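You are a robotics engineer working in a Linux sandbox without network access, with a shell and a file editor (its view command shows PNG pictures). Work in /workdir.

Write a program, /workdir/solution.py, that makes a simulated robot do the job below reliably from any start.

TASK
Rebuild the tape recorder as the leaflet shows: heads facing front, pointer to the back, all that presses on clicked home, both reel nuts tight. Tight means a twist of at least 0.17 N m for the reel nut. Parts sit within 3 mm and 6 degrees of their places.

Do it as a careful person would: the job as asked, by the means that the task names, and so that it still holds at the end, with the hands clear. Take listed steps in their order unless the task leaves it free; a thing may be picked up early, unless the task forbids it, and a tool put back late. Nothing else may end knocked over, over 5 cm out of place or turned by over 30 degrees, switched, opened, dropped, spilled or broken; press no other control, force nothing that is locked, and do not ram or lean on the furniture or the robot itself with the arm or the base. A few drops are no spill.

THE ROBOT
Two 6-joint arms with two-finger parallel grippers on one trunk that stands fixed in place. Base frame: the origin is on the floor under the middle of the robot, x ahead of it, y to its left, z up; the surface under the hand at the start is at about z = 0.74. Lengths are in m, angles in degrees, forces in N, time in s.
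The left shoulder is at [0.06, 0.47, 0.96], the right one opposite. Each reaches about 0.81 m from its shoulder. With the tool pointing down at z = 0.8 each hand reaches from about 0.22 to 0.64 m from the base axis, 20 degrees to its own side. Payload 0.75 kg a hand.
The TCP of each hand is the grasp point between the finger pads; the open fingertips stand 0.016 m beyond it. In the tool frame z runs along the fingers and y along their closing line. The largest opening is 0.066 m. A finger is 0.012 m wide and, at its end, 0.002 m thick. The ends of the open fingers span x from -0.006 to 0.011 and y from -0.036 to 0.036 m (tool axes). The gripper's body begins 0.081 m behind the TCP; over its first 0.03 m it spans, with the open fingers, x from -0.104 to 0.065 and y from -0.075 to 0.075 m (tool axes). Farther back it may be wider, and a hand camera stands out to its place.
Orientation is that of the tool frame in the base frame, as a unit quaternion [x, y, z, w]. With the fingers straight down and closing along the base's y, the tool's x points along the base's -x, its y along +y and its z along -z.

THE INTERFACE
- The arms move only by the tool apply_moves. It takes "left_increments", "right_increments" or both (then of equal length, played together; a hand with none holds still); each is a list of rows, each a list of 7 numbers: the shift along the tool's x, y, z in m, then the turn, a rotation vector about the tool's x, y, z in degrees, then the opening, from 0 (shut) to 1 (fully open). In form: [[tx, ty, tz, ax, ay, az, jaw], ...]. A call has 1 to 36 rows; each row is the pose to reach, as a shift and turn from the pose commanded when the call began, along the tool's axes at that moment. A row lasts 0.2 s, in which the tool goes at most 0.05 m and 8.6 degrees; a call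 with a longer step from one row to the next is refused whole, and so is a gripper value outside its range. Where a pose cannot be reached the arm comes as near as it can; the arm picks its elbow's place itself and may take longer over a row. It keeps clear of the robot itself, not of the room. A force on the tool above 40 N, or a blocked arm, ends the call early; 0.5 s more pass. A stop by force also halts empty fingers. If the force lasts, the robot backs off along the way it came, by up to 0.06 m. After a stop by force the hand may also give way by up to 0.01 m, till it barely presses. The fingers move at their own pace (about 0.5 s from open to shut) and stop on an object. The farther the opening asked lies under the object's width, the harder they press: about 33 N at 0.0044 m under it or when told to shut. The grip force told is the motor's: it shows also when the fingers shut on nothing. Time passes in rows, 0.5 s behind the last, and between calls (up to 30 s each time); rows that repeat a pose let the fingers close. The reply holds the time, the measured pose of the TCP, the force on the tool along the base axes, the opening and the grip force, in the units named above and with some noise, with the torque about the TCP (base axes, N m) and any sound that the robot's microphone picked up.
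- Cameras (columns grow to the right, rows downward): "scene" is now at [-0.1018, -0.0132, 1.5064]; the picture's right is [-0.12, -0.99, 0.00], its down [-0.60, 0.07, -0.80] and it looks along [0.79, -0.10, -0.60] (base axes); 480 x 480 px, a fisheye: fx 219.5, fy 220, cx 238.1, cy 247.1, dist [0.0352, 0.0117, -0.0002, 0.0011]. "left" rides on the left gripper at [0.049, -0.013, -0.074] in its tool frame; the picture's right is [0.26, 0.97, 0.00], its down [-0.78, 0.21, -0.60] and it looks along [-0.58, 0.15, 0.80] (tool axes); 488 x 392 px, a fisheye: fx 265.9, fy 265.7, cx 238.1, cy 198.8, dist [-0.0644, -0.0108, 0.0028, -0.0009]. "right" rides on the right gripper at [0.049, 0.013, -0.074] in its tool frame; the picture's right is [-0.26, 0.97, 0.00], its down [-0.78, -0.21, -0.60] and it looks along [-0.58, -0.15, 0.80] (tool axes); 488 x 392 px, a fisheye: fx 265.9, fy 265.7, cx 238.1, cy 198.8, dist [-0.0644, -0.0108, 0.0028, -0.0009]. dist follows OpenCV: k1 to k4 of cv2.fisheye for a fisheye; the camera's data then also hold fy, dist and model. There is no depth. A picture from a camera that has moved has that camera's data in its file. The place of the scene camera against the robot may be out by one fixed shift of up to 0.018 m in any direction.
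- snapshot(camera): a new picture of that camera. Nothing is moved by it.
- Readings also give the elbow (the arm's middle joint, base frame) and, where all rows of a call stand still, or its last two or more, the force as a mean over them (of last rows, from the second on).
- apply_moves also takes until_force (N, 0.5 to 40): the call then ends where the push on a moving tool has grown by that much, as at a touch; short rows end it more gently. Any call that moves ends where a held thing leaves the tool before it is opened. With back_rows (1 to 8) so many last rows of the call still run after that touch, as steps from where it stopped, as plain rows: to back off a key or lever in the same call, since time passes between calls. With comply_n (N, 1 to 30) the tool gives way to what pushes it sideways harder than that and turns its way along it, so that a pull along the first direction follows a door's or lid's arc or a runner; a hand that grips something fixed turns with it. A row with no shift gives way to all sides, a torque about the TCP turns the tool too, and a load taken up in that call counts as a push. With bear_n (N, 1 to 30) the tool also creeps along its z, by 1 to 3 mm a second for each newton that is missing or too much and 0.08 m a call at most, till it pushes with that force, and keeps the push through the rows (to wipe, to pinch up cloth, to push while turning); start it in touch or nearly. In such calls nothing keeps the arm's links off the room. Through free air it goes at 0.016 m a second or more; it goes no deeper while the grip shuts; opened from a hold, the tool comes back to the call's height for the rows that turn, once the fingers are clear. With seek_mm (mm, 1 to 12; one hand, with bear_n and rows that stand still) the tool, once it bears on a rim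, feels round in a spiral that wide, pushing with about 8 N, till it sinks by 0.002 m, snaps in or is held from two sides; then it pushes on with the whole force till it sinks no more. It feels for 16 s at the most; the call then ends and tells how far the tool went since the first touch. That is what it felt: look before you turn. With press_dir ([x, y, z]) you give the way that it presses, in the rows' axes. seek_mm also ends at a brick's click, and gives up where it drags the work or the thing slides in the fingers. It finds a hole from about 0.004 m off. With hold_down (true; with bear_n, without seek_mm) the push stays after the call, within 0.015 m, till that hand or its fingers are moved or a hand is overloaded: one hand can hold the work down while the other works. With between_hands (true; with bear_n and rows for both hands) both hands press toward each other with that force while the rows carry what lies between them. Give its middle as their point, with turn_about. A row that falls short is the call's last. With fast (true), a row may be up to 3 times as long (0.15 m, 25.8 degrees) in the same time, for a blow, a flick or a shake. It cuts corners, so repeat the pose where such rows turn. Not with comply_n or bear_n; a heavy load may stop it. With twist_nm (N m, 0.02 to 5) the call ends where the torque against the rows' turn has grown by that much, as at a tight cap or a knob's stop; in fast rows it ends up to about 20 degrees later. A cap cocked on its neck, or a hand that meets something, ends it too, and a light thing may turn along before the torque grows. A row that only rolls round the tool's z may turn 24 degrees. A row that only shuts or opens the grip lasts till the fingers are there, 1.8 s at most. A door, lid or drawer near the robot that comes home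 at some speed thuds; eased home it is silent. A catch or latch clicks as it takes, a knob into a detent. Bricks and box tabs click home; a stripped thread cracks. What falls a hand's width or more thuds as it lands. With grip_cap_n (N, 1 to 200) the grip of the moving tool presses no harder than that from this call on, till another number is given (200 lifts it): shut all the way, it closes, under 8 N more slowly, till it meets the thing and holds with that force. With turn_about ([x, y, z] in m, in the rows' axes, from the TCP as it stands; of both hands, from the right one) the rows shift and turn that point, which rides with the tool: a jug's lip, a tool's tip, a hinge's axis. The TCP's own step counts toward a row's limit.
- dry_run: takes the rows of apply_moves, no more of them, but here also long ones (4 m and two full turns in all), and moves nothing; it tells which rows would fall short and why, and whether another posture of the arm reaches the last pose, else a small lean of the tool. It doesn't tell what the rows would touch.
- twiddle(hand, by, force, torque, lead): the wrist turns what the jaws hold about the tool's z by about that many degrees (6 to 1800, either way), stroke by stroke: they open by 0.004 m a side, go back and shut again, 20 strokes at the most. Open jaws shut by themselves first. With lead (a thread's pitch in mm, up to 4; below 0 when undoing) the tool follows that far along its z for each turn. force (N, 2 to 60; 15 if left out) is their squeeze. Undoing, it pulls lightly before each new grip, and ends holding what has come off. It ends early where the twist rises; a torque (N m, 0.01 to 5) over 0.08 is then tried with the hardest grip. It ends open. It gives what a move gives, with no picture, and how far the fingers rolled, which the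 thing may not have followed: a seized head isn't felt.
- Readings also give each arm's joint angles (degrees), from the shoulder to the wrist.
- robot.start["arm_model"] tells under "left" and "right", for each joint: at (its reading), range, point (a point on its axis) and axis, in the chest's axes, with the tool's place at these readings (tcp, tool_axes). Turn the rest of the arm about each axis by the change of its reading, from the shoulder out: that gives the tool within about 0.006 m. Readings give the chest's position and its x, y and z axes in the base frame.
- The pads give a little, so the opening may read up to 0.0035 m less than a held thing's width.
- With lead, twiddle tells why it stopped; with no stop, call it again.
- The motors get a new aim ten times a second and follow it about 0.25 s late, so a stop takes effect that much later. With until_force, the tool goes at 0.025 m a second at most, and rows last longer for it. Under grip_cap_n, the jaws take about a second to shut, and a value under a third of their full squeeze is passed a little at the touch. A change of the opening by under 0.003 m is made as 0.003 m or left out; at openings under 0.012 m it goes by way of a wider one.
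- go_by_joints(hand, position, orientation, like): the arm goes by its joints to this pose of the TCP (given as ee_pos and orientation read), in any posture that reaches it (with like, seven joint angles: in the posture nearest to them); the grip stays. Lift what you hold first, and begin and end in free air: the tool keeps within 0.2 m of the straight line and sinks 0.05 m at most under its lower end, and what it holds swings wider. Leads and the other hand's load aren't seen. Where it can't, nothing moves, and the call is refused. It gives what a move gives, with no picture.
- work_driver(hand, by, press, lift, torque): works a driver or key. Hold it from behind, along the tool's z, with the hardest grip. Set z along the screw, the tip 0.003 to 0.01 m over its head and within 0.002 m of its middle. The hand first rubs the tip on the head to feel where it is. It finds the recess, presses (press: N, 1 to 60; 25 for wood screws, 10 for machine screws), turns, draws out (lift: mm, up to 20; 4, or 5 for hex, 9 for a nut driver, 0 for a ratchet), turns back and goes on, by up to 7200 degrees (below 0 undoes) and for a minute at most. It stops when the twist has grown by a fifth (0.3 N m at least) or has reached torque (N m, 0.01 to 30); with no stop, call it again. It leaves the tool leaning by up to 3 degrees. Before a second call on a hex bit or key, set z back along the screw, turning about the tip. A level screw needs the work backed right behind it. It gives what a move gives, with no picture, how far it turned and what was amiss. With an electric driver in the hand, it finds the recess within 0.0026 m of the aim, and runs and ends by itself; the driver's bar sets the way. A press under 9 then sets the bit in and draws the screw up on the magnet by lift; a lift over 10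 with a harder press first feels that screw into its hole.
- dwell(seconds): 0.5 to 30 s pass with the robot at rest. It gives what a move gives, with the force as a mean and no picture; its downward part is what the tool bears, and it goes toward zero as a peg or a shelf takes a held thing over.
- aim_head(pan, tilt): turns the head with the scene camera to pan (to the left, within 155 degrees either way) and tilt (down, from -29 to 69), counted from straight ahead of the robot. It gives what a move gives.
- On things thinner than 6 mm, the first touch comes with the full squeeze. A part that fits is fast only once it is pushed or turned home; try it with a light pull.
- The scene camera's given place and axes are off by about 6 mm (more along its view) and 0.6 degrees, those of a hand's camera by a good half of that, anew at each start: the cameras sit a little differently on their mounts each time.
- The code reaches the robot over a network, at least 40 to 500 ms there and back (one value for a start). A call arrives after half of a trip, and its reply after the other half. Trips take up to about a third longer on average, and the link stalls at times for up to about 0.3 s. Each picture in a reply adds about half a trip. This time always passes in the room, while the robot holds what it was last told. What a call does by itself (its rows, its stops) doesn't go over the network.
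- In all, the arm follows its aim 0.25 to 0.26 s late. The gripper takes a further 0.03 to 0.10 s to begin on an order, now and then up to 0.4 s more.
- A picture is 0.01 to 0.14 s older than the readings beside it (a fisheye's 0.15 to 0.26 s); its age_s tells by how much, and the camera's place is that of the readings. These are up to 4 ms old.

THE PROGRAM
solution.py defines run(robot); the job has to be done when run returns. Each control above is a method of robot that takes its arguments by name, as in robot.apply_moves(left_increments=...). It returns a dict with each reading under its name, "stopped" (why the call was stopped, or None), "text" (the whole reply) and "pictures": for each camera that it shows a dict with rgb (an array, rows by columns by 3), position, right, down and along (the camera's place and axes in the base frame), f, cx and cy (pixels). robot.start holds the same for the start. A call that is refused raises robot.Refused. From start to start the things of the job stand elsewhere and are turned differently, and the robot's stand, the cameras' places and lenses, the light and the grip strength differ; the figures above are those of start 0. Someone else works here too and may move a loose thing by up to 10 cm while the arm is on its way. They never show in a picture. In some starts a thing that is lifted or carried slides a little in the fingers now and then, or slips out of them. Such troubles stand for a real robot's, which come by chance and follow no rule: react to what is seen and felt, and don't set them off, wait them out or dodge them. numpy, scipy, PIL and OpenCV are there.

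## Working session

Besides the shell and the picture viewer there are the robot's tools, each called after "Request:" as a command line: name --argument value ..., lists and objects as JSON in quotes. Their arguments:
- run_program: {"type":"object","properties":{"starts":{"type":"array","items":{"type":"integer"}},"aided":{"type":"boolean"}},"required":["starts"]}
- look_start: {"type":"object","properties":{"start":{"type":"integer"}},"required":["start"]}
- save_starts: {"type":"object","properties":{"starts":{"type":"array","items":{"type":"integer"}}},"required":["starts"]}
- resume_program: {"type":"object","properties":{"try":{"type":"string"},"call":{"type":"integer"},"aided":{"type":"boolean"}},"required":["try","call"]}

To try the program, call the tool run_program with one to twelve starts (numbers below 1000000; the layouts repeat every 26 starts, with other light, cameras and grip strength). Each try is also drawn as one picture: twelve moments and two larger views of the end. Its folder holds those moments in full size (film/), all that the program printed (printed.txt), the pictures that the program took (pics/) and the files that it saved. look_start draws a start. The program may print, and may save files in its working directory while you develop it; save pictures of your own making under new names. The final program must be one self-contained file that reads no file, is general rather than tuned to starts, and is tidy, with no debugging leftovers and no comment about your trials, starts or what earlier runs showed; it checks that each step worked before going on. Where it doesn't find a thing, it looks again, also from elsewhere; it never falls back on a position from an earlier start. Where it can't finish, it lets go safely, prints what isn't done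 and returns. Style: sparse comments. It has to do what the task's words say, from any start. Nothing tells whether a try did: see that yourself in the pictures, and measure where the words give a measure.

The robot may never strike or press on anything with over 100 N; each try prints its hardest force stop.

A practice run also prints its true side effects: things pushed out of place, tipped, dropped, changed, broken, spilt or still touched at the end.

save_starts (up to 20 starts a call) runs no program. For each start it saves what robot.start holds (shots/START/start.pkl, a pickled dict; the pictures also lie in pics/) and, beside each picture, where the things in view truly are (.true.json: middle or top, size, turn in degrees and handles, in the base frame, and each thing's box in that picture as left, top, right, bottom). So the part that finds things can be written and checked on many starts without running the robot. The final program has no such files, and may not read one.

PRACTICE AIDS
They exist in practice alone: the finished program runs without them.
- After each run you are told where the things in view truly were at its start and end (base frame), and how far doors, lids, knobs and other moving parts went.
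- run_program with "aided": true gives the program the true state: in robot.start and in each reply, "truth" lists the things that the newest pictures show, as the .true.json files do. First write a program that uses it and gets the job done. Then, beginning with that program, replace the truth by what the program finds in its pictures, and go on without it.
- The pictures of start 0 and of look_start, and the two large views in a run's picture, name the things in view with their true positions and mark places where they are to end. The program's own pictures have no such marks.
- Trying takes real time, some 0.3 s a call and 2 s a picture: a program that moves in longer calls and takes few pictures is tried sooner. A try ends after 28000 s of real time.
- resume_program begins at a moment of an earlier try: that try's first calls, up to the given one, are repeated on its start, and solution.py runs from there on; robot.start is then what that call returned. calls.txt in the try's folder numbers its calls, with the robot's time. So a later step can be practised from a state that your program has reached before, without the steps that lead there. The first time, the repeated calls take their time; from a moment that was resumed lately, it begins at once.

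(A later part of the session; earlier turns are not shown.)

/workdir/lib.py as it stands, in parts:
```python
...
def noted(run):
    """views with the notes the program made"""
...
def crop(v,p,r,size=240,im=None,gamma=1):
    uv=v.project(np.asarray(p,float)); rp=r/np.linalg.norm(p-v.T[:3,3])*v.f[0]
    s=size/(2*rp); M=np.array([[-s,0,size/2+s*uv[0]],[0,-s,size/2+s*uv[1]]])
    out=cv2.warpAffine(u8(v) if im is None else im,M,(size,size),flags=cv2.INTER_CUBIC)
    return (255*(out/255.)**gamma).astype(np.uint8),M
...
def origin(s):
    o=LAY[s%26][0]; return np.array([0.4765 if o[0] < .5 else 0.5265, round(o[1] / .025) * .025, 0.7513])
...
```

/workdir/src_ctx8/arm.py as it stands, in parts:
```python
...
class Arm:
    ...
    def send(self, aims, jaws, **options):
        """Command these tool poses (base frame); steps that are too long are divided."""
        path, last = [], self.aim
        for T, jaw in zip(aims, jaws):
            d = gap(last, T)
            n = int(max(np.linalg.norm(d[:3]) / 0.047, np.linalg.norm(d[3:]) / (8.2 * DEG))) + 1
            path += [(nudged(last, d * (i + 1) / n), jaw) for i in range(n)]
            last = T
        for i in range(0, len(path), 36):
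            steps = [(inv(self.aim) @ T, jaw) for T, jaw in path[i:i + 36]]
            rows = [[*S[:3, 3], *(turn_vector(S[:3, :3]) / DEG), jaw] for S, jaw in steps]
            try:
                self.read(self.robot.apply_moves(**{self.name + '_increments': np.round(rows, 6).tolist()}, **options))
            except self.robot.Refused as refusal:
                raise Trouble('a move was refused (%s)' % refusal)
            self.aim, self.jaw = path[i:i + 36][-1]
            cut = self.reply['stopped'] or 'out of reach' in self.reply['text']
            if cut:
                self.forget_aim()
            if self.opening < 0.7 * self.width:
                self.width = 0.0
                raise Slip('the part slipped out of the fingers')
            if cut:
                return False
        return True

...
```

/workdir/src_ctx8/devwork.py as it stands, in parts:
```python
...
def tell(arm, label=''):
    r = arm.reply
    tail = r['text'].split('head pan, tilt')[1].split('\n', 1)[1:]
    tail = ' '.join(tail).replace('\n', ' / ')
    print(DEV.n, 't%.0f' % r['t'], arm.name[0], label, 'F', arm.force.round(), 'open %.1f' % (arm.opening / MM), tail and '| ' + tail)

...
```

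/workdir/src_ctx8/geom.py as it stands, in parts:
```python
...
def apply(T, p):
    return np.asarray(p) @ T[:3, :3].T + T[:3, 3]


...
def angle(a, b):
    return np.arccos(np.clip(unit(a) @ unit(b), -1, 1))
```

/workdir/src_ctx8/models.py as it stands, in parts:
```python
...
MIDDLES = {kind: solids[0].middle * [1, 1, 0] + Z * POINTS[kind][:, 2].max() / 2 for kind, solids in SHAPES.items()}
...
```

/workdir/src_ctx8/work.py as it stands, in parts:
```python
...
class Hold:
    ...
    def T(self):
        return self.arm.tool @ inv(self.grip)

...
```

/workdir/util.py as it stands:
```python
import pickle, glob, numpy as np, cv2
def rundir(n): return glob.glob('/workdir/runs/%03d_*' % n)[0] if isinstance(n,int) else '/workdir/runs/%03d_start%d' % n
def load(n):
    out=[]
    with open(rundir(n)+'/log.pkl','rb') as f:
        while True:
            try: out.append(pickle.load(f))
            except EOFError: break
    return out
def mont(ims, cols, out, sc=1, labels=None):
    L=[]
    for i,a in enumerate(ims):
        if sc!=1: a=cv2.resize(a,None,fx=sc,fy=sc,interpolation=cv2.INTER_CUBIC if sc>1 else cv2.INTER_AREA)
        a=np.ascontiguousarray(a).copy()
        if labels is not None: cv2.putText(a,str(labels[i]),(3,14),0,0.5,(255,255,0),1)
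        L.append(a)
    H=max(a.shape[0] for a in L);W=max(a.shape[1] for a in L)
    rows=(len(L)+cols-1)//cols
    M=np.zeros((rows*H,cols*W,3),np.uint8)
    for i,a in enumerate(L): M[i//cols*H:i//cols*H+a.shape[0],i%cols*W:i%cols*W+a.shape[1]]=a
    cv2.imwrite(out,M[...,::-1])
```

```bash
cd /workdir && grep -A75 -m1 "MOUNTED nut" runs/014_start104/out.txt | cut -c1-150 | grep -v "at the grasp"
```

```text
556 t930 l MOUNTED nut clicked False F [ 8. -6. -2.] open 65.9 
   stroke left [ 52  68 108] hd 31 lean +0 span 119.99999999999999 merit 2.27
557 t935 l travel miss [-0.  -1.2  0.7 -0.3 -0.1 -0.4] F [12. -7. -0.] open 65.9 
558 look l sup 0.96 corr [-0.3  0.2 -0.8  0.2 -0.3 -0.1]
564 t945 l stroke 1 turned 120 off [ 1.   1.9 -0.  -0.1 -0.2 -0. ] torque [ 9. 28. 10.] F [15. -7. -1.] open 23.4 
568 t958 l stroke 2 turned 119 off [ 1.1  1.8 -0.   0.2 -0.2 -0. ] torque [ 1.  9. 15.] F [11. -6. -0.] open 23.8 
572 t971 l stroke 3 turned 119 off [ 1.3  2.1  0.6  0.4 -0.1 -0. ] torque [19.  9. 14.] F [10. -5.  0.] open 22.3 
576 t984 l stroke 4 turned 119 off [ 1.3  1.1 -0.2  0.3 -0.  -0. ] torque [-2.  3. 17.] F [12. -7.  0.] open 23.8 
580 t995 l stroke 5 turned 120 off [ 1.   0.9  0.6 -0.1 -0.2 -0. ] torque [11. 14.  7.] F [12. -7.  0.] open 23.8 
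584 t1007 l stroke 6 turned 120 off [ 1.3  1.6 -0.2 -0.   0.  -0. ] torque [ 3. -2. 14.] F [11. -6.  1.] open 22.3 
587 look l sup 0.93 corr [-0.2 -0.3  0.3  0.  -0.  -0. ]
      nut seen 0.64 dz -0.4 nut at [ 52.6  68.4 103.6] yaw 131 tilt 0 TRUE off [-0.1 -0.4  0.1] yaw 137 tilt 0
589 t1019 l stroke 7 turned 119 off [ 1.   1.3  0.7  0.1 -0.3 -0. ] torque [-16.  -8.  12.] F [ 6. -4.  1.] open 23.8 
593 t1031 l stroke 8 turned 120 off [ 0.8  0.9 -0.4  0.2 -0.3 -0. ] torque [-13. -28.  12.] F [ 4. -1. -1.] open 23.8 
597 t1044 l stroke 9 turned 120 off [ 1.   0.8  0.2  0.2 -0.2 -0. ] torque [ 7. 16. 12.] F [12. -6.  0.] open 22.3 
601 t1057 l stroke 10 turned 120 off [ 1.1  1.4  0.3  0.   0.  -0. ] torque [-5.  1. 13.] F [11. -6.  0.] open 23.8 
605 t1070 l stroke 11 turned 120 off [ 1.2  0.  -0.7 -0.1 -0.2 -0. ] torque [ 0. 11. 15.] F [12. -7. -0.] open 23.8 
609 t1082 l stroke 12 turned 120 off [ 1.2  1.5  0.4  0.   0.  -0. ] torque [  1. -14.  14.] F [ 8. -4.  0.] open 22.3 
612 look l sup 0.92 corr [-0.1 -0.1  0.1 -0.   0.  -0. ]
      nut seen 0.56 dz -0.2 nut at [ 52.6  68.1 101.8] yaw 131 tilt 0 TRUE off [-0.1 -0.1 -0.1] yaw 136 tilt 0
614 t1095 l stroke 13 turned 120 off [ 0.7  1.6  0.3  0.1 -0.1 -0. ] torque [-11. -25.  13.] F [-0.  1.  0.] open 23.8 
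618 t1107 l stroke 14 turned 120 off [ 0.9  0.5 -0.4  0.1 -0.1 -0. ] torque [-17. -12.  14.] F [ 5. -2. -0.] open 23.8 
622 t1120 l stroke 15 turned 120 off [ 0.8  0.2 -0.3  0.3 -0.3 -0. ] torque [-7.  4. 11.] F [ 9. -6.  0.] open 22.3 
626 t1133 l stroke 16 turned 119 off [ 0.9  0.8  0.7 -0.1 -0.2 -0. ] torque [-10.   3.  12.] F [ 6. -2.  0.] open 23.8 
630 t1145 l stroke 17 turned 120 off [ 0.9  0.3 -0.3  0.1 -0.4 -0. ] torque [ 2. 28. 10.] F [13. -7. -0.] open 23.8 
634 t1160 l stroke 18 turned 120 off [ 0.8  1.3  0.3  0.3  0.  -0. ] torque [-2. 15. 18.] F [10. -6.  0.] open 22.3 
637 look l sup 0.91 corr [ 0.  -0.1 -0.2  0.  -0.   0. ]
      nut seen 0.59 dz -0.4 nut at [52.6 68.2 99.7] yaw 131 tilt 0 TRUE off [-0.1 -0.2  0. ] yaw 136 tilt 0
639 t1168 l stroke 19 turned 23 off [ 0.1 -0.5 -0.5  0.1 -0.  -0. ] torque [  0.  10. -30.] F [ 6. -2.  3.] open 23.8 | stopped in row 4 (left hand): 
642 look l sup 0.89 corr [-0.1 -0.1  0.2 -0.  -0.   0. ]
      nut seen 0.54 dz -0.1 nut at [52.5 68.2 99.6] yaw 131 tilt 0 TRUE off [-0.  -0.2  0.1] yaw 113 tilt 0
645 t1174 l stroke 20 turned 19 off [ 0.4 -0.4  0.9 -0.1  0.1 -0. ] torque [ -6.  -1. -41.] F [ 3. -1.  1.] open 22.3 | stopped in row 4 (left hand): 
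648 look l sup 0.90 corr [ 0.4 -0.2 -0.  -0.1 -0.2 -0.1]
      nut seen 0.60 dz -0.2 nut at [52.7 68.3 99.4] yaw 131 tilt 0 TRUE off [-0.2 -0.3  0.3] yaw 103 tilt 0
651 t1181 l stroke 21 turned 31 off [ 1.4 -0.8  0.4 -0.2 -0.  -0. ] torque [ -2.  -7. -22.] F [ 2. -1.  0.] open 22.3 | stopped in row 6 (left hand): 
654 look l sup 0.90 corr [-0.9  0.7 -0.2  0.2  0.4 -0.2]
      nut seen 0.52 dz -0.5 nut at [52.8 68.4 99.2] yaw 131 tilt 0 TRUE off [-0.3 -0.4  0.5] yaw 93 tilt 0
658 t1188 l FIRM [  1.2  -2.3   0.7   0.    0.2 -33.9] torque [-5. -5. 65.] F [-10.   6.   2.] open 22.7 
===== nut
663 t1196 l travel miss [-0.6 -0.8  0.1  0.2 -0.1 -0.1] F [ 6. -1.  2.] open 65.5 
664 t1200 r travel miss [-0.3 -0.8  0.1  0.4  0.3 -0.3] F [-4. -5.  2.] open 65.9 
665 look r sup 0.86 corr [-1.3  0.3  0.4  0.2  0.1 -0. ]
666 t1204 r travel miss [0.3 0.2 0.1 0.2 0.1 0. ] F [-4. -8.  2.] open 65.9 
667 look r sup 0.98 corr [ 0.7  0.6 -0.6 -0.1  0.2 -0. ]
      found 3880 lead 0.20 nut at [-144.7 -282.7    7. ] yaw 1 tilt 0 TRUE off [ 0.2  0.7 -0.3] yaw 0 tilt 0
   plan nut cost 2.0 left SEAT w 24 [-145 -283    9] hd 122 lean -29 -> [ 52 -68 108] hd -165 lean -29 
668 t1210 r travel miss [-0.4  1.8  2.5 -0.5 -0.2  0.3] F [7. 2. 1.] open 65.9 
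670 t1222 l travel miss [-2.6 -1.2  3.6 -0.5  0.6  0.2] F [-5. 13.  1.] open 65.5 
671 look l sup 0.84 corr [-0.1 -0.8  1.1 -0.1 -0.1  0.5]
      sighted 0.59 [-0.7  0.4 -0.2 -0.   0.   0. ] nut at [-145.4 -282.3    6.8] yaw 1 tilt 0 TRUE off [ 0.9  0.3 -0.1] yaw 0 tilt 0
679 look l sup 0.82 corr [-0.   0.   0.1 -0.   0.  -0. ]
      refit 0.67 [1.7 0.5 2.  0.  0.1 0.1]
680 t1234 l travel miss [ 1.7  0.   0.5  0.  -0.1  0.2] F [-7.  8.  0.] open 23.4 
```

```bash
cd /workdir && sed -n 975,1120p runs/014_start142/out.txt | cut -c1-160 | grep -v "at the grasp" | head -120
```

```text
1170 t2420 l stroke 9 turned 33 off [ 0.6  0.1  1.   0.2 -0.9 -0. ] torque [11. 11. 11.] F [ 13. -13.  -4.] open 23.8 
1175 t2427 l stroke 10 turned 34 off [ 0.4  0.1  0.4  0.4 -0.9 -0. ] torque [ 7. 10.  8.] F [ 12. -11.  -4.] open 23.8 
1181 t2436 l stroke 11 turned 34 off [-0.2  0.7 -2.1  0.4 -0.6 -0. ] torque [18. 12.  9.] F [ 16. -15.  -5.] open 22.4 
1186 t2444 l stroke 12 turned 33 off [ 0.9  0.1  0.2  0.  -0.5 -0. ] torque [-4. 38.  3.] F [ 14. -13.  -4.] open 22.4 
1189 look l sup 0.89 corr [-0.1  0.2  0.1  0.  -0.   0. ]
      nut seen 0.85 dz -0.8 nut at [ 52.9  67.9 103.3] yaw -157 tilt 0 TRUE off [-0.4  0.1  1.4] yaw -38 tilt 0
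1192 t2452 l stroke 13 turned 33 off [ 0.5  0.3 -0.2  0.3 -0.4 -0. ] torque [14. 22.  9.] F [ 11. -12.  -4.] open 23.6 
1197 t2460 l stroke 14 turned 33 off [ 0.8 -0.   1.6  0.1 -1.1 -0. ] torque [10. 19.  9.] F [ 13. -13.  -3.] open 23.9 
1202 t2467 l stroke 15 turned 34 off [ 0.7  0.1  0.4  0.6 -0.9 -0. ] torque [17.  9.  9.] F [ 13. -16.  -4.] open 23.4 
1207 t2475 l stroke 16 turned 33 off [ 0.2  0.4  0.8  0.7 -0.4 -0. ] torque [22. 28.  7.] F [  8. -10.  -2.] open 22.2 
1212 t2483 l stroke 17 turned 33 off [ 0.4  0.3  0.8  0.2 -0.4 -0. ] torque [-13.   9.   6.] F [ 9. -9. -5.] open 23.2 
1217 t2490 l stroke 18 turned 34 off [ 1.3 -0.5  2.1  0.  -1.  -0. ] torque [18. 10.  7.] F [ 13. -13.  -4.] open 23.8 
1220 look l sup 0.91 corr [ 0.  -0.1 -0.  -0.  -0.  -0. ]
      nut seen 0.82 dz -0.8 nut at [ 53.1  67.9 102.4] yaw -157 tilt 0 TRUE off [0.4 0.1 1.3] yaw 114 tilt 0
1223 t2498 l stroke 19 turned 33 off [ 0.6  0.3  0.5  0.3 -0.8 -0. ] torque [15.  6. 11.] F [ 12. -14.  -4.] open 23.6 
1228 t2505 l stroke 20 turned 34 off [ 0.8  0.1  0.4  0.6 -0.7 -0. ] torque [23. 12. 11.] F [ 12. -12.  -3.] open 22.4 
1233 t2512 l stroke 21 turned 34 off [ 0.5  0.2  0.9  0.5 -0.7 -0. ] torque [18. 24.  7.] F [ 10. -12.  -2.] open 22.2 
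1238 t2520 l stroke 22 turned 34 off [ 1.  -0.3  0.5  0.6 -0.7 -0. ] torque [-2.  0.  7.] F [ 12. -11.  -6.] open 23.2 
1243 t2528 l stroke 23 turned 33 off [-0.   0.6  1.4 -0.  -0.9 -0. ] torque [-4. 26.  6.] F [ 10. -12.  -2.] open 23.8 
1248 t2536 l stroke 24 turned 34 off [ 0.1  0.6 -0.   0.5 -0.8 -0. ] torque [22.  5.  8.] F [ 15. -15.  -4.] open 23.4 
1251 look l sup 0.90 corr [-0.   0.2  0.1 -0.   0.   0. ]
      nut seen 0.84 dz -0.4 nut at [ 53.   67.9 101.9] yaw -157 tilt 0 TRUE off [0.5 0.1 1.8] yaw -97 tilt 0
1255 t2545 l stroke 25 turned 33 off [ 0.4  0.3 -1.9  0.5 -0.5 -0. ] torque [24. 22.  4.] F [ 13. -13.  -3.] open 22.2 
1260 t2552 l stroke 26 turned 34 off [ 0.6  0.2  0.5  0.4 -1.  -0. ] torque [14.  7.  7.] F [ 14. -15.  -6.] open 23.0 
1266 t2561 l stroke 27 turned 33 off [ 0.3  0.5 -1.   0.2 -0.7 -0. ] torque [ 4. 24.  9.] F [ 12. -13.  -4.] open 23.8 
1271 t2569 l stroke 28 turned 34 off [ 1.   0.1  0.9  0.1 -1.1 -0. ] torque [10.  3.  7.] F [ 18. -19.  -6.] open 23.8 
1276 t2576 l stroke 29 turned 33 off [ 0.5  0.5  1.9  0.8 -0.8 -0. ] torque [26.  1.  9.] F [ 12. -12.  -3.] open 22.4 
1281 t2583 l stroke 30 turned 33 off [ 0.8  0.3 -0.4  0.2 -0.2 -0. ] torque [-7. 47.  8.] F [ 13. -12.  -5.] open 22.4 
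1284 look l sup 0.89 corr [-0.1 -0.1  0.   0.   0.  -0. ]
      nut seen 0.85 dz 0.0 nut at [ 52.9  67.9 101.6] yaw -157 tilt 0 TRUE off [0.6 0.1 1.1] yaw 53 tilt 0
1288 t2592 l stroke 31 turned 34 off [ 1.3 -0.4  0.9  0.3 -0.9 -0. ] torque [14.  3. 12.] F [ 16. -15.  -6.] open 23.4 
1293 t2599 l stroke 32 turned 34 off [ 0.5 -0.1  0.4  0.1 -0.9 -0. ] torque [16. 12.  7.] F [ 14. -15.  -4.] open 23.8 
1298 t2606 l stroke 33 turned 33 off [-0.   0.8 -0.3  0.6 -0.6 -0. ] torque [16. 21.  9.] F [ 9. -9. -1.] open 23.8 
1303 t2614 l stroke 34 turned 33 off [ 1.1 -0.4  0.8  0.1 -1.2 -0. ] torque [14.  6.  2.] F [ 15. -16.  -4.] open 22.4 
1308 t2621 l stroke 35 turned 33 off [ 1.1 -0.5  0.9  0.3 -0.9 -0. ] torque [8. 8. 6.] F [ 14. -15.  -4.] open 22.4 
1313 t2629 l stroke 36 turned 34 off [ 1.4 -0.5  1.   0.3 -1.2 -0. ] torque [12. -4.  9.] F [ 17. -18.  -5.] open 23.4 
1316 look l sup 0.92 corr [ 0.2  0.1 -0.  -0.  -0.   0. ]
      nut seen 0.81 dz -0.3 nut at [ 53.   67.9 100.8] yaw -157 tilt 0 TRUE off [0.5 0.1 0.9] yaw -165 tilt 0
1319 t2636 l stroke 37 turned 34 off [ 0.4  0.4  0.1  0.5 -0.5 -0. ] torque [24.  7.  8.] F [  9. -10.  -2.] open 23.8 
1325 t2645 l stroke 38 turned 34 off [ 0.9 -0.1  0.3  0.1 -1.1 -0. ] torque [-6. -7.  3.] F [ 18. -17.  -7.] open 23.8 
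1330 t2653 l stroke 39 turned 33 off [ 0.5  0.4  0.8  0.3 -0.9 -0. ] torque [-11.  -2.   6.] F [ 7. -8. -3.] open 22.4 
1335 t2660 l stroke 40 turned 33 off [ 1.3 -0.6  1.1  0.  -0.8 -0. ] torque [12. 10.  3.] F [ 16. -15.  -4.] open 22.4 
1340 t2668 l stroke 41 turned 33 off [ 0.7  0.4  0.2  0.6 -0.3 -0. ] torque [14. 29.  9.] F [  9. -10.  -3.] open 23.4 
1345 t2676 l stroke 42 turned 34 off [ 0.7  0.4  0.1  0.6 -0.6 -0. ] torque [9. 4. 9.] F [ 13. -13.  -4.] open 23.9 
1348 look l sup 0.90 corr [-0.2  0.  -0.1 -0.   0.   0. ]
      nut seen 0.82 dz -0.2 nut at [ 52.9  67.9 100.2] yaw -157 tilt 0 TRUE off [0.6 0.1 1.5] yaw -18 tilt 0
1352 t2685 l stroke 43 turned 34 off [ 0.7 -0.5  0.1  0.3 -1.  -0. ] torque [  0. -13.   5.] F [  9. -11.  -5.] open 23.4 
1357 t2692 l stroke 44 turned 34 off [ 0.7 -0.2  0.8  0.2 -1.1 -0. ] torque [22. 11.  6.] F [ 17. -17.  -5.] open 22.2 
1363 t2701 l stroke 45 turned 33 off [ 1.  -0.4  1.5  0.1 -1.2 -0. ] torque [ 4. 11.  5.] F [ 15. -14.  -5.] open 23.0 
1368 t2709 l stroke 46 turned 34 off [ 0.4  0.3  0.6  0.  -0.6 -0. ] torque [ 7. 19.  2.] F [ 14. -15.  -4.] open 23.8 
1373 t2716 l stroke 47 turned 34 off [ 1.2 -0.3 -0.1  0.3 -0.7 -0. ] torque [15.  7.  6.] F [ 13. -14.  -4.] open 23.8 
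1378 t2724 l stroke 48 turned 34 off [ 0.4  0.1  0.8  0.2 -1.2 -0. ] torque [ -7. -11.   0.] F [ 12. -13.  -6.] open 23.2 
1381 look l sup 0.91 corr [ 0.2  0.   0.   0.  -0.   0. ]
      nut seen 0.85 dz -0.2 nut at [53.  67.9 99.6] yaw -157 tilt 0 TRUE off [0.5 0.1 1.1] yaw 129 tilt 0
1385 t2733 l stroke 49 turned 34 off [ 1.8 -0.7 -0.2  0.2 -0.9 -0. ] torque [12.  1.  9.] F [ 16. -16.  -6.] open 22.2 
1390 t2740 l stroke 50 turned 33 off [ 1.1  0.   0.2  0.2 -0.7 -0. ] torque [  5. -10.   6.] F [ 16. -16.  -7.] open 22.4 
1395 t2748 l stroke 51 turned 34 off [ 0.8  0.2  1.2  0.2 -1.1 -0. ] torque [ 3. -8.  8.] F [ 14. -14.  -6.] open 23.0 
1400 t2755 l stroke 52 turned 33 off [ 1.4 -0.2  0.6  0.2 -0.8 -0. ] torque [17.  4.  1.] F [ 16. -16.  -5.] open 23.8 
1406 t2764 l stroke 53 turned 33 off [ 0.4  0.5 -1.5  0.2 -0.6 -0. ] torque [-2. 29.  4.] F [ 12. -12.  -3.] open 23.8 
1411 t2772 l stroke 54 turned 34 off [ 0.2  0.8  1.3  0.2 -0.9 -0. ] torque [14.  6.  4.] F [ 12. -12.  -3.] open 22.6 
1414 look l sup 0.90 corr [ 0.1 -0.3  0.1  0.   0.  -0. ]
      nut seen 0.81 dz -0.4 nut at [53.  68.  99.2] yaw -157 tilt 0 TRUE off [0.5 0.  1.5] yaw -91 tilt 0
1417 t2779 l stroke 55 turned 33 off [ 0.3  0.1  0.9  0.2 -0.4 -0. ] torque [20. 16.  6.] F [ 12. -12.  -2.] open 22.4 
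Trying again: the nut does not get tight.
   stroke left [ 52  68 102] hd 173 lean -44 span 70.0 merit 0.95
1423 t2788 l travel miss [ 1.7  0.1  0.2 -0.5 -0.2  0.1] F [-7.  9.  1.] open 65.9 
1424 look l sup 0.83 corr [ 0.3  0.7 -1.3 -0.1 -0.  -0. ]
1428 t2795 l stroke 1 turned 34 off [ 0.7  0.8 -0.5  0.4 -0.5 -0. ] torque [ 5.  7. 10.] F [ 14. -13.  -3.] open 23.0 
1433 t2802 l stroke 2 turned 34 off [ 1.   0.6  0.6  0.8 -0.6 -0. ] torque [15.  0. 11.] F [ 10. -11.  -2.] open 23.6 
1439 t2812 l stroke 3 turned 34 off [ 0.4  1.  -0.2  0.4 -0.5 -0. ] torque [19. 10.  6.] F [ 12. -12.  -4.] open 23.8 
1444 t2819 l stroke 4 turned 34 off [ 0.8  0.7  1.2  0.5 -0.7 -0. ] torque [28.  7.  5.] F [ 7. -8. -2.] open 23.4 
1449 t2827 l stroke 5 turned 34 off [ 0.4  1.   0.3  0.5 -0.7 -0. ] torque [19. 13.  4.] F [ 7. -8. -1.] open 22.2 
1454 t2835 l stroke 6 turned 33 off [ 1.2  0.2  0.5  0.1 -0.7 -0. ] torque [-3. 16. 21.] F [ 18. -18.  -7.] open 22.6 
1457 look l sup 0.91 corr [-0.4 -0.5  1.2  0.1  0.1  0. ]
      nut seen 0.84 dz -0.9 nut at [53.  68.  98.8] yaw -157 tilt 0 TRUE off [ 0.5 -0.   0.9] yaw 9 tilt 0
1460 t2844 l stroke 7 turned 34 off [ 1.1 -0.3  1.2  0.1 -1.1 -0. ] torque [ 8. 13. -5.] F [ 11. -12.  -3.] open 23.0 
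1465 t2851 l stroke 8 turned 16 off [ 0.1  1.4  0.4 -0.4  0.1 -0. ] torque [-4. -1. -6.] F [-6.  8. -1.] open 22.8 | stopped in row 3 (left hand): the torque gr
1468 look l sup 0.92 corr [ 0.   0.2 -0.1 -0.  -0.  -0. ]
      nut seen 0.80 dz -1.3 nut at [53.1 68.2 98.3] yaw -157 tilt 0 TRUE off [ 0.4 -0.2  1.4] yaw -17 tilt 0
1471 t2857 l stroke 9 turned 12 off [-0.3  1.8  0.1  0.  -0.2 -0. ] torque [ -9.  10. -44.] F [-3.  7.  0.] open 22.4 | stopped in row 3 (left hand): the torque
1474 look l sup 0.91 corr [ 0.1 -0.1  0.1  0.1  0.   0. ]
      nut seen 0.83 dz -1.3 nut at [53.1 68.1 98.4] yaw -157 tilt 0 TRUE off [ 0.4 -0.1  1.3] yaw -19 tilt 0
1477 t2864 l stroke 10 turned 14 off [ 1.2  1.  -0.3  0.3  0.1 -0. ] torque [-13.  -2. -42.] F [-6.  9. -0.] open 22.4 | stopped in row 3 (left hand): the torqu
1480 look l sup 0.92 corr [-0.2  0.  -0.1 -0.   0.  -0. ]
      nut seen 0.84 dz -1.4 nut at [53.1 68.1 98.2] yaw -157 tilt 0 TRUE off [ 0.4 -0.1  1.5] yaw -20 tilt 0
1483 t2871 l FIRM [  3.1   7.   -0.4   0.3  -0.5 -33.4] torque [ 7.  4. 26.] F [ 15. -15.   0.] open 23.8 
1488 t2883 l travel miss [-8.5 -5.9 -0.4  0.4 -0.5  0.7] F [ 6. -1.  1.] open 65.7 
END ['cap'] t 2882.8
```

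```bash
cd /workdir && sed -n 945,965p runs/014_start142/out.txt | cut -c1-260; cat > /tmp/a.py <<'E'
from util import *
L=load((14,142))
for n,name,kw,res in L:
    if 1424<=n<=1434 and name=='apply_moves':
        k=[k for k in kw if 'incr' in k][0]
        print(n,len(kw[k]),np.round(kw[k][-1],3),{a:b for a,b in kw.items() if a!=k},res['left_joint angles'],res['stopped'],res['text'].split('head pan, tilt')[1][20:220].replace('\n',' / '))
E
python /tmp/a.py
```

```text
      refit 0.70 [ 0.5 -0.  -1.   0.  -0.1  0.1]
      over nut at [ 50.3  68.7 126.4] yaw -157 tilt 0 TRUE off [1.2 0.3 1.3] yaw 22 tilt 1
1107 t2318 r peck nut aim [ 2.7 -4.8] level 0.0 landed [ 7.  -4.9 -0.2] F [8. 8. 8.] open 23.0 
1108 t2320 r peck nut aim [0. 0.] level -0.1 landed [ 0.7 -0.6 -5. ] F [2. 3. 5.] open 22.6 
1109 t2321 r down [ 0.9 -0.3 -0.6] F [-5. -3.  2.] open 22.6 
1115 look r sup 0.84 corr [ 0.5  0.  -0.1  0.1  0.1 -0. ]
      on post [81.3] [-0.4 -0.4  0.8  0.2 -0.   0. ] nut at [ 51.8  67.6 106.5] yaw -157 tilt 0 TRUE off [ 0.7  0.4 -0.8] yaw 26 tilt 0
1115 t2329 r MOUNTED nut clicked False F [-2. -2. -0.] open 65.9 
   stroke left [ 52  68 108] hd 173 lean -44 span 70.0 merit 0.98
1116 t2336 r travel miss [ 0.7 -1.   0.3 -0.4 -0.3  0.1] F [6. 1. 1.] open 65.9 
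1118 t2346 l travel miss [-3.8 -2.3  1.4 -0.5  0.2 -0.2] F [-11.  14.  -0.] open 65.9 
1119 look l sup 0.94 corr [ 0.2  2.  -1.5  0.3  0.4  0.2]
1124 t2353 l at the grasp [0.7 0.3 0. ] F [-11.  15.   0.] open 33.1 
1126 t2357 l stroke 1 turned 33 off [ 0.8 -0.2  0.4  0.1 -0.7 -0. ] torque [24.  6.  6.] F [ 13. -13.  -4.] open 23.4 
1129 t2361 l at the grasp [0.8 0.5 1. ] F [-10.  14.   2.] open 33.3 
1131 t2364 l stroke 2 turned 33 off [ 0.5 -0.2  1.2  0.1 -0.9 -0. ] torque [14. 18.  5.] F [ 13. -13.  -2.] open 22.2 
1135 t2369 l at the grasp [ 0.8  0.2 -0.1] F [-10.  14.   2.] open 33.3 
1137 t2372 l stroke 3 turned 33 off [ 0.5  0.   0.3 -0.2 -0.8 -0. ] torque [1. 9. 7.] F [ 16. -16.  -5.] open 22.6 
1141 t2378 l at the grasp [0.7 1.3 0. ] F [ 13. -16.  -3.] open 33.6 
1143 t2380 l stroke 4 turned 33 off [ 0.4 -0.   0.5  0.2 -0.6 -0. ] torque [25.  6.  8.] F [ 12. -13.  -0.] open 23.8 
1146 t2385 l at the grasp [-0.1  0.6  0.7] F [-4.  6.  2.] open 33.6 
1425 4 [-0.014  0.     0.009  0.436 -0.724  0.652  0.506] {} [52.3, 61.8, 0.0, 34.1, -40.1, 55.2, -122.9] None 
1426 4 [-0.012 -0.001  0.013  0.069 -0.085 -0.164  0.506] {} [52.3, 62.9, 0.0, 35.3, -40.7, 53.6, -121.1] None 
1427 1 [0. 0. 0. 0. 0. 0. 0.] {} [52.2, 62.9, 0.0, 35.2, -40.8, 53.8, -121.0] None 
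1428 11 [ 3.0000e-03 -1.4000e-02  9.0000e-03 -4.9758e+01  1.2610e+00  5.0564e+01
  0.0000e+00] {'twist_nm': 0.2} [44.1, 51.6, 0.0, 57.8, -7.8, 25.9, -175.3] None 
1429 1 [0.    0.    0.    0.    0.    0.    0.506] {} [44.1, 51.6, 0.0, 57.8, -7.8, 26.1, -175.3] None 
1430 6 [-0.0000e+00  9.0000e-03  3.0000e-03  2.3696e+01 -9.3800e-01 -2.4831e+01
  5.0600e-01] {} [52.3, 61.6, 0.0, 36.7, -40.8, 52.9, -121.2] None 
1431 2 [-0.002 -0.003  0.006  0.622 -0.118 -0.226  0.506] {} [52.3, 62.5, 0.0, 35.9, -41.2, 53.1, -120.7] None 
1432 1 [0. 0. 0. 0. 0. 0. 0.] {} [52.2, 62.9, 0.0, 35.1, -41.3, 54.0, -120.6] None 
1433 11 [-2.0000e-03 -1.4000e-02  1.2000e-02 -4.9837e+01  5.6700e-01  5.0677e+01
  0.0000e+00] {'twist_nm': 0.2} [44.2, 51.6, 0.0, 57.4, -7.8, 26.4, -175.5] None 
1434 1 [0.    0.    0.    0.    0.    0.    0.506] {} [44.2, 51.6, 0.0, 57.6, -7.8, 25.8, -175.6] None 
```

```bash
cd /workdir && sed -n 352,500p runs/014_start115/out.txt | cut -c1-200 | grep -v "travel miss" | sed 's/| stops so far.*//' | head -140
```

```text
400 look r sup 0.00 corr [0. 0. 0. 0. 0. 0.]
402 look r sup 0.00 corr [0. 0. 0. 0. 0. 0.]
   plan cap cost 1.0 right SEAT w 15 [ 151 -431   -6] hd 5 lean +19 -> [ -30 -116  100] hd 45 lean +19 
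404 look r sup 0.62 corr [ 3.1 -0.4 -0.1  0.1 -0.3 -0.1]
      sighted 0.67 [-0.3 -1.8  0.1 -0.  -0.  -0. ] cap at [ 150.7 -432.7   -6.6] yaw 2 tilt 0 TRUE off [-0.2  0.7  0.3] yaw -3 tilt 0
407 t757 r at the grasp [ 0.8  0.3 -0.2] F [-9. -1.  3.] open 25.5 
411 look r sup 0.57 corr [-0.3 -0.2 -0.1  0.   0.  -0. ]
      refit 0.54 [-2.6 -0.1 -0.1  0.  -1.2 -0. ]
413 look r sup 0.86 corr [0.1 0.8 0.5 0.2 0.  0.1]
      refit 0.49 [ 0.1  0.  -0.3  0.  -0.4 -0. ]
      over cap at [ -31.  -118.3  119.3] yaw 41 tilt 1 TRUE off [0.5 0.3 0.4] yaw 35 tilt 1
417 t771 r peck cap aim [0. 0.] level 0.0 landed [-0.   0.3 -4.9] F [2. 1. 3.] open 13.6 
418 t772 r down [0.8 0.9 1.6] F [7. 7. 4.] open 13.6 
419 t774 r push 8 [ 0.6 -0.   2.4] F [ 3.  2. 15.] open 13.6 | heard: snap
424 look r sup 0.87 corr [ 0.2  0.2 -0.1 -0.1  0.1  0. ]
      after cap at [ -30.  -116.    99.3] yaw 41 tilt 0 TRUE off [0.5 0.  0.4] yaw 36 tilt 0
424 t779 r MOUNTED cap clicked True F [ 3.  2. -4.] open 20.6 
===== cap
426 look r sup 0.75 corr [-1.2  2.7 -0.5 -0.2  0.2 -0. ]
428 look r sup 0.97 corr [ 0.3 -3.  -0.8  0.1 -0.   0. ]
      found 734 lead 0.57 cap at [ -87.1 -385.9    5. ] yaw 178 tilt 180 TRUE off [ 0.6 -0.1 -0.3] yaw -125 tilt 0
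   plan cap cost 11.2 right rest w 15 [ -86 -387    6] hd -45 lean -44 -> [-160 -141   10] hd 90 lean +45 cramped
430 look r sup 0.51 corr [-0.1 -1.5  1.1 -0.4 -0.1 -0.2]
      sighted 0.52 [ 0.9 -1.3  0.1  0.   0.  -0. ] cap at [ -86.2 -387.2    5. ] yaw 178 tilt 180 TRUE off [-0.3  1.2 -0.3] yaw -125 tilt 0
434 t799 r at the grasp [-0.1 -0.9  0.8] F [-7.  0.  4.] open 21.3 
438 look r sup 0.58 corr [ 0.1  0.  -0.2  0.  -0.   0. ]
      refit 0.56 [ 1.4  0.1 -2.3  0.   1.2  0.1]
440 look r sup 0.91 corr [-0.5  1.2  1.   0.3 -0.   0.2]
      refit 0.55 [ 0.2 -0.  -0.5  0.1 -0.2  0.1]
443 t814 r set down [1.4 1.3 1.4] F [-8. -9. 11.] open 13.6 
449 look r sup 0.80 corr [ 0.8  0.8 -1.9  0.1 -0.  -0. ]
451 look r sup 0.77 corr [ 0.2 -1.3  0.7 -0.3 -0.  -0.2]
      found 1161 lead 0.01 cap at [-158.5 -138.5    7.4] yaw 67 tilt 90 TRUE off [ 1.   0.5 -0.7] yaw 90 tilt 90
453 look r sup 0.87 corr [-1.8 -0.8 -1.1 -0.2  0.   0.1]
455 look r sup 0.87 corr [ 0.5 -0.1  1.3  0.1  0.1  0. ]
      found 1190 lead 0.01 cap at [-158.5 -138.2    7.4] yaw 80 tilt 90 TRUE off [ 1.   0.2 -0.7] yaw 90 tilt 90
   plan cap cost 5.3 left SEAT w 15 [-158 -137    7] hd -90 lean +19 -> [-30 116 100] hd 75 lean -70 
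458 look l sup 0.74 corr [ 0.7 -0.4 -0.1 -0.3 -0.3 -0. ]
      sighted 0.80 [ 0.1  0.  -0.  -0.   0.  -0.2] cap at [-158.4 -138.2    7.4] yaw 79 tilt 90 TRUE off [ 0.9  0.2 -0.7] yaw 90 tilt 90
462 t856 l at the grasp [0.5 1.3 0.2] F [ 2. -1.  3.] open 25.5 
466 look l sup 0.69 corr [-0.2 -0.1 -0.1 -0.  -0.  -0. ]
      refit 0.77 [-0.6 -0.   0.5 -0.  -0.7 -0.2]
469 look l sup 0.85 corr [-1.3  0.3  0.1  0.1  0.1 -0.1]
      refit 0.81 [-0.2 -0.1  0.4 -0.   1.2 -0.2]
      over cap at [-33.2 120.5 114.7] yaw -105 tilt 1 TRUE off [ 0.7  0.5 -0. ] yaw -26 tilt 179
471 t873 l peck cap aim [0. 0.] level 0.0 landed [ 3.8 -1.6  2.1] F [-9.  2.  9.] open 13.6 
472 t875 l peck cap aim [-1.1  0.5] level 1.3 landed [ 2.1 -1.   2.2] F [-7.  1.  8.] open 13.6 
473 t878 l peck cap aim [-2.   0.8] level 2.1 landed [ 1.9 -0.3  2.2] F [-8.  2.  9.] open 13.6 
474 t880 l peck cap aim [-2.7  0.9] level 2.1 landed [ 0.9 -0.7  2.3] F [-8.  2.  7.] open 13.6 
475 t882 l peck cap aim [-3.3  1.3] level 2.2 landed [-0.3 -0.3  2.1] F [-7.  2.  8.] open 13.6 
476 t884 l peck cap aim [-2.8  2.2] level 2.2 landed [ 0.4 -0.3  2.4] F [-7.  1.  8.] open 13.6 
477 t887 l peck cap aim [-3.2  2.6] level 2.2 landed [0.3 0.6 2.3] F [-9.  1.  9.] open 13.6 
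478 t889 l peck cap aim [-4.4  2.2] level 2.2 landed [-1.1  1.3  2.4] F [-8.  2. 10.] open 13.6 
479 t891 l peck cap aim [-4.4  0.7] level 2.2 landed [ 0.2 -0.4  2.3] F [-8.  3.  8.] open 13.6 
482 look l sup 0.85 corr [ 0.1  0.2  0.2  0.  -0.1  0. ]
      refit 0.84 [-0.   0.   0.2 -0.   0.5 -0.1]
      over cap at [-29.3 116.6 118. ] yaw -105 tilt 0 TRUE off [ 0.8  0.4 -0.3] yaw -26 tilt 179
486 t899 l peck cap aim [-0.2 -0.8] level 1.2 landed [ 2.8 -2.1  2.3] F [-6.  2.  9.] open 13.6 
487 t901 l peck cap aim [-1.2 -0.3] level 1.3 landed [ 1.1 -0.9  2.3] F [-8.  2.  8.] open 13.6 
488 t904 l peck cap aim [-2.1  0.2] level 1.5 landed [-0.2 -1.2  2.3] F [-7.  3.  7.] open 13.6 
489 t906 l peck cap aim [-2.2  1.2] level 1.7 landed [-0.1 -0.5  2.3] F [-10.   2.   9.] open 13.6 
490 t908 l peck cap aim [-0.4  2.8] level 1.9 landed [ 1.5 -0.1  2.1] F [-9.  2. 10.] open 13.6 
491 t911 l peck cap aim [-0.5  3.6] level 2.0 landed [1.7 2.6 2.2] F [-7.  2.  8.] open 13.6 
492 t913 l peck cap aim [-2.4  2.7] level 2.0 landed [0.8 1.3 2.3] F [-8.  2.  9.] open 13.6 
493 t915 l peck cap aim [-3.   2.6] level 1.9 landed [-0.3  0.6  1.9] F [-8.  3.  9.] open 13.6 
494 t918 l peck cap aim [-3.4  2.8] level 1.9 landed [-1.1  2.3  2.2] F [-10.   2.  10.] open 13.6 
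498 look l sup 0.85 corr [-0.3  0.2 -0.3 -0.   0.   0. ]
      refit 0.84 [ 0.   0.   0.  -0.   0.3 -0. ]
      over cap at [-29.9 116.7 117.6] yaw -105 tilt 0 TRUE off [ 0.4  0.3 -0.9] yaw -26 tilt 178
502 t926 l peck cap aim [ 0. -1.] level 0.9 landed [ 1.4 -2.   1.9] F [-7.  2.  6.] open 13.6 
503 t929 l peck cap aim [-0.4 -0.7] level 1.0 landed [ 1.6 -1.7  1.9] F [-7.  1.  9.] open 13.6 
504 t931 l peck cap aim [-0.4  2.3] level 1.3 landed [0.9 1.2 1.8] F [-9.  2.  8.] open 13.6 
505 t934 l peck cap aim [-1.7  2.9] level 1.4 landed [0.3 2.7 2. ] F [-9.  2.  8.] open 13.6 
506 t936 l peck cap aim [-1.6 -0.2] level 1.5 landed [-0.9 -2.3  2. ] F [-9.  4.  8.] open 13.6 
507 t939 l peck cap aim [-1.1  0.5] level 1.6 landed [ 0.9 -0.5  2. ] F [-6.  1.  7.] open 13.6 
508 t942 l peck cap aim [-2.9  2.5] level 1.6 landed [-0.7  3.4  1.8] F [-9.  3.  8.] open 13.6 
509 t944 l peck cap aim [-2.9  1.4] level 1.6 landed [-1.2 -0.2  1.7] F [-10.   2.   9.] open 13.6 
510 t946 l peck cap aim [-2.4  2. ] level 1.6 landed [0.4 1.  1.8] F [-9.  2.  7.] open 13.6 
514 look l sup 0.85 corr [ 0.1 -0.2  0.3  0.   0.  -0. ]
      refit 0.85 [0.1 0.  0.3 0.  0.  0.1]
      over cap at [-29.5 116.9 117.9] yaw -105 tilt 0 TRUE off [ 1.   0.1 -0.2] yaw -26 tilt 178
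517 t954 l peck cap aim [-0.2 -0.2] level 1.0 landed [ 0.5 -2.9  2.1] F [-9.  3.  8.] open 13.6 
518 t956 l peck cap aim [-0.5  0.6] level 1.1 landed [0.4 0.3 2.2] F [-9.  2.  6.] open 13.6 
519 t959 l peck cap aim [-0.9  0.4] level 1.1 landed [-0.1 -1.5  2.2] F [-8.  3.  8.] open 13.6 
520 t961 l peck cap aim [-2.1  3.3] level 1.3 landed [-0.5  2.4  2.2] F [-8.  2.  8.] open 13.6 
521 t963 l peck cap aim [-1.6  1. ] level 1.4 landed [-1.  -0.4  2.1] F [-10.   3.   8.] open 13.6 
522 t966 l peck cap aim [2.  3.3] level 1.6 landed [3.  2.7 2.1] F [-8.  2.  8.] open 13.6 
523 t968 l peck cap aim [-2.3  3.5] level 1.7 landed [-0.6  3.1  2.3] F [-8.  1.  7.] open 13.6 
524 t970 l peck cap aim [0.4 1.8] level 1.8 landed [2.2 0.1 2.2] F [-8.  1.  7.] open 13.6 
525 t972 l peck cap aim [-1.8  2. ] level 1.8 landed [1.  1.6 2.1] F [-9.  2.  8.] open 13.6 
Trying again: the cap does not go onto its post.
529 t980 l TRAVEL CUT [ 10.   -4.6 113.9  -3.1  -0.7   1.4] F [ 3. -3.  2.] open 13.6 
530 t982 l TRAVEL CUT [  7.2  -3.8 118.   -1.5  -0.    0.6] F [-2.  1.  2.] open 13.6 
531 t984 l TRAVEL CUT [  8.9  -2.  123.   -2.1  -0.3   0.9] F [ 0. -1.  2.] open 13.6 
539 look r sup 0.76 corr [ 0.9  2.2 -1.2  0.4 -0.1  0. ]
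541 look r sup 0.86 corr [-0.3 -1.8  0.1 -0.3 -0.1 -0.1]
      found 1819 lead 0.17 cap at [-143.7 -144.7    5. ] yaw 179 tilt 180 TRUE off [ 1.2  0.7 -0.3] yaw -22 tilt 180
   plan cap cost 10.2 left rest w 15 [-146 -144    6] hd -17 lean +45 -> [-119  321   10] hd 59 lean -45 cramped
544 look l sup 0.69 corr [ 1.7 -0.1  0.4 -0.1  0.1  0.2]
      sighted 0.75 [ 1.   0.   0.1 -0.  -0.   0. ] cap at [-142.7 -144.7    5. ] yaw 179 tilt 180 TRUE off [ 0.2  0.7 -0.3] yaw -22 tilt 180
548 t1022 l at the grasp [0.6 0.8 0.3] F [-2. 10.  4.] open 22.0 
552 look l sup 0.58 corr [ 0.  -1.3 -0.2  0.2 -0.2  0.1]
      refit 0.74 [-0.7  0.1 -0.3  0.1 -0.9 -0.2]
555 look l sup 0.88 corr [-0.6  1.1 -0.6 -0.1  0.4 -0.1]
      refit 0.55 [ 0.2 -0.   0.3  0.   1.4 -0. ]
557 t1038 l set down [1.2 0.8 0.5] F [-2.  1.  6.] open 13.3 
563 look l sup 0.73 corr [ 0.1 -0.7  0.2  0.1 -0.  -0. ]
565 look l sup 0.95 corr [-0.9  0.6 -0.3  0.1 -0.2  0. ]
      found 1229 lead 0.02 cap at [-118.   321.5    7.4] yaw -110 tilt 90 TRUE off [ 0.5 -0.5 -0.7] yaw 60 tilt 86
567 look l sup 0.98 corr [ 1.7  0.4  0.1 -0.2  0.2 -0. ]
569 look l sup 0.86 corr [-1.1 -0.9 -0.   0.2 -0.2  0. ]
      found 1148 lead 0.03 cap at [-118.   321.6    7.4] yaw -127 tilt 90 TRUE off [ 0.5 -0.6 -0.7] yaw 60 tilt 86
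   plan cap cost 4.0 left SEAT w 15 [-119  321    7] hd 60 lean +29 -> [-30 116 100] hd 59 lean -59 
571 look l sup 0.97 corr [-0.2  0.5 -0.2 -0.1  0.2  0.1]
      sighted 0.56 [-0.4  0.9 -0.   0.   0.   5. ] cap at [-118.   322.3    7.4] yaw -123 tilt 90 TRUE off [ 0.5 -1.3 -0.7] yaw 60 tilt 86
575 t1074 l at the grasp [0.2 0.9 0.4] F [-4.  3.  1.] open 25.9 
579 look l sup 0.94 corr [-0.  -0.4 -0.2  0.  -0.   0. ]
      refit 0.60 [-0.2 -0.1  0.9 -0.   1.7 -0.2]
581 look l sup 0.88 corr [-0.5  0.4  1.2 -0.1 -0.2 -0.1]
      refit 0.69 [-0.  -0.1  0.7 -0.1 -0.3 -0.4]
      over cap at [-28.8 117.  118.5] yaw -120 tilt 1 TRUE off [1.3 1.  1.2] yaw 60 tilt 5
585 t1089 l peck cap aim [0. 0.] level 0.0 landed [ 0.2 -1.1 -0.7] F [-2.  0.  6.] open 13.6 
586 t1092 l peck cap aim [-0.1  0.6] level -0.2 landed [-0.6 -0.8 -3.4] F [-0. -2.  3.] open 13.6 
```

```bash
cd /workdir && cat > /tmp/a.py <<'E'
from util import *
L=load((14,115))
for n,name,kw,res in L:
    if 526<=n<=537 and name=='apply_moves':
        k=[k for k in kw if 'incr' in k][0]
        print(n,len(kw[k]),np.round(kw[k][-1],3),{a:b for a,b in kw.items() if a!=k},res['left_ee_pos'],res['left_joint angles'],res['left_elbow'],res['stopped'],res['text'].split('head pan, tilt')[1][20:260].replace('\n',' / '))
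E
python /tmp/a.py; python -c "
from lib import *
print(origin(115))"; grep -c "TRAVEL CUT" runs/014_*/out.txt; grep -h "stopped in" runs/014_*/out.txt | grep -v torque | cut -c1-250
```

```text
526 2 [ 2.200e-02 -1.000e-03 -9.000e-03  9.976e+00 -4.980e-01 -3.261e+00
  0.000e+00] {} [0.4947, 0.2044, 0.8627] [10.5, 46.5, 0.0, 81.0, 67.6, 81.1, 49.5] [0.3139, 0.4229, 1.124] None 
527 2 [ 0.006  0.001  0.004 -0.445  0.049 -0.358  0.   ] {} [0.4941, 0.2036, 0.8654] [10.6, 45.7, 0.0, 81.7, 67.8, 80.5, 50.1] [0.3121, 0.4229, 1.1269] None 
528 2 [ 0.    -0.     0.     0.013  0.001  0.624  0.   ] {} [0.4938, 0.2027, 0.8662] [10.7, 45.6, 0.0, 81.7, 67.8, 80.4, 50.0] [0.3121, 0.4229, 1.1269] None 
529 23 [ 0.03   0.054  0.301 -0.202  1.666 -0.039  0.   ] {} [0.3722, -0.0587, 0.8869] [44.1, 45.1, 0.0, 80.3, 89.3, 54.6, 54.4] [0.2429, 0.293, 1.1298] stopped in row 20 (left hand): the force on the tool passed its limit at 42 N (the readings are from after the stop); the commanded pose is now the measured one  so far: 1, the hardest at 42 N / stopped in row 20 (left hand): the force on the tool passed its limit at 42 N (the readings are from after the stop); the commanded pose is now the measured one
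530 12 [-0.111  0.027  0.041 -0.729  0.218 -0.133  0.   ] {} [0.3687, -0.0578, 0.8906] [44.2, 44.3, 0.0, 82.3, 92.1, 54.8, 51.6] [0.241, 0.2941, 1.133] stopped in row 8 (left hand): the force on the tool passed its limit at 40 N (the readings are from after the stop); the commanded pose is now the measured one  so far: 2, the hardest at 42 N / stopped in row 8 (left hand): the force on the tool passed its limit at 40 N (the readings are from after the stop); the commanded pose is now the measured one
531 11 [-0.116  0.025  0.039 -0.703  0.213 -0.147  0.   ] {} [0.37, -0.0561, 0.8955] [43.9, 43.8, 0.0, 83.7, 95.5, 55.3, 48.4] [0.24, 0.2961, 1.135] stopped in row 7 (left hand): the force on the tool passed its limit at 40 N (the readings are from after the stop); the commanded pose is now the measured one  so far: 3, the hardest at 42 N / stopped in row 7 (left hand): the force on the tool passed its limit at 40 N (the readings are from after the stop); the commanded pose is now the measured one
532 30 [-0.142  0.02   0.042 -0.438  0.178 -0.228  0.   ] {} [0.3769, -0.0588, 0.9013] [43.6, 44.6, 0.0, 82.5, 97.6, 56.3, 47.0] [0.2431, 0.2951, 1.1317] stopped in row 8 (left hand): the force on the tool passed its limit at 40 N (the readings are from after the stop); the commanded pose is now the measured one  so far: 4, the hardest at 42 N / stopped in row 8 (left hand): the force on the tool passed its limit at 40 N (the readings are from after the stop); the commanded pose is now the measured one
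533 2 [0. 0. 0. 0. 0. 0. 0.] {} [0.3764, -0.0588, 0.901] [43.6, 44.6, 0.0, 82.5, 97.5, 56.3, 47.0] [0.2431, 0.2951, 1.1317] None  so far: 4, the hardest at 42 N
534 1 [0.    0.    0.    0.    0.    0.    0.312] {} [0.376, -0.0587, 0.9006] [43.6, 44.6, 0.0, 82.5, 97.2, 56.2, 47.1] [0.2431, 0.2951, 1.1317] None : thud / stops so far: 4, the hardest at 42 N
535 3 [ 0.026 -0.003 -0.006  0.165 -0.038  0.669  0.312] {} [0.377, -0.0584, 0.92] [43.6, 42.2, 0.0, 82.9, 96.4, 55.6, 48.8] [0.2379, 0.301, 1.1418] None  so far: 4, the hardest at 42 N
536 3 [ 0.016 -0.004 -0.004  0.577  0.212  0.684  0.312] {} [0.3773, -0.0583, 0.9322] [43.6, 40.7, 0.0, 82.7, 94.8, 55.2, 51.2] [0.2339, 0.304, 1.1492] None  so far: 4, the hardest at 42 N
537 20 [ -0.067   0.142  -0.498 -61.319 -57.765  61.633   1.   ] {} [0.3488, 0.4585, 0.9747] [3.5, -10.6, 0.0, 118.4, -1.9, 72.2, -1.0] [0.063, 0.47, 1.266] None  so far: 4, the hardest at 42 N
[0.53 0.08 0.75]
runs/014_start104/out.txt:0
runs/014_start106/out.txt:0
runs/014_start110/out.txt:0
runs/014_start115/out.txt:3
runs/014_start117/out.txt:0
runs/014_start121/out.txt:0
runs/014_start131/out.txt:0
runs/014_start133/out.txt:0
runs/014_start138/out.txt:0
runs/014_start142/out.txt:0
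runs/014_start144/out.txt:0
runs/014_start149/out.txt:0
529 t980 l TRAVEL CUT [ 10.   -4.6 113.9  -3.1  -0.7   1.4] F [ 3. -3.  2.] open 13.6 | stops so far: 1, the hardest at 42 N / stopped in row 20 (left hand): the force on the tool passed its limit at 42 N (the readings are from after the stop); the c
530 t982 l TRAVEL CUT [  7.2  -3.8 118.   -1.5  -0.    0.6] F [-2.  1.  2.] open 13.6 | stops so far: 2, the hardest at 42 N / stopped in row 8 (left hand): the force on the tool passed its limit at 40 N (the readings are from after the stop); the co
531 t984 l TRAVEL CUT [  8.9  -2.  123.   -2.1  -0.3   0.9] F [ 0. -1.  2.] open 13.6 | stops so far: 3, the hardest at 42 N / stopped in row 7 (left hand): the force on the tool passed its limit at 40 N (the readings are from after the stop); the co
```

```bash
cd /workdir && cat > /tmp/a.py <<'E'
from lib import *
ims=[];lab=[]
for s,ns in ((115,(426,428,430,438,440,449,451,453,455,458,466,469,563,565,567,569,571,579,581)),):
  O=origin(s)
  for v in noted((14,s)):
    if v.n in ns:
        held=v.info['held']
        caps=[t for t in v.truth if 'cap' in t['name']]
        c=[np.array(t['centre'])-O for t in caps]
        ax=v.T[:3,2]
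        p=apply(held[1],MIDDLES['cap']) if held else min(c,key=lambda p:angle(p-v.T[:3,3],ax)+10*(p[2]>0.05))
        ims.append(crop(v,p,0.016,200)[0]);lab.append('%d %s'%(v.n,'H' if held else ''))
mont(ims,7,'v/a.png',labels=lab)
E
python /tmp/a.py
```

```text
(no output)
```

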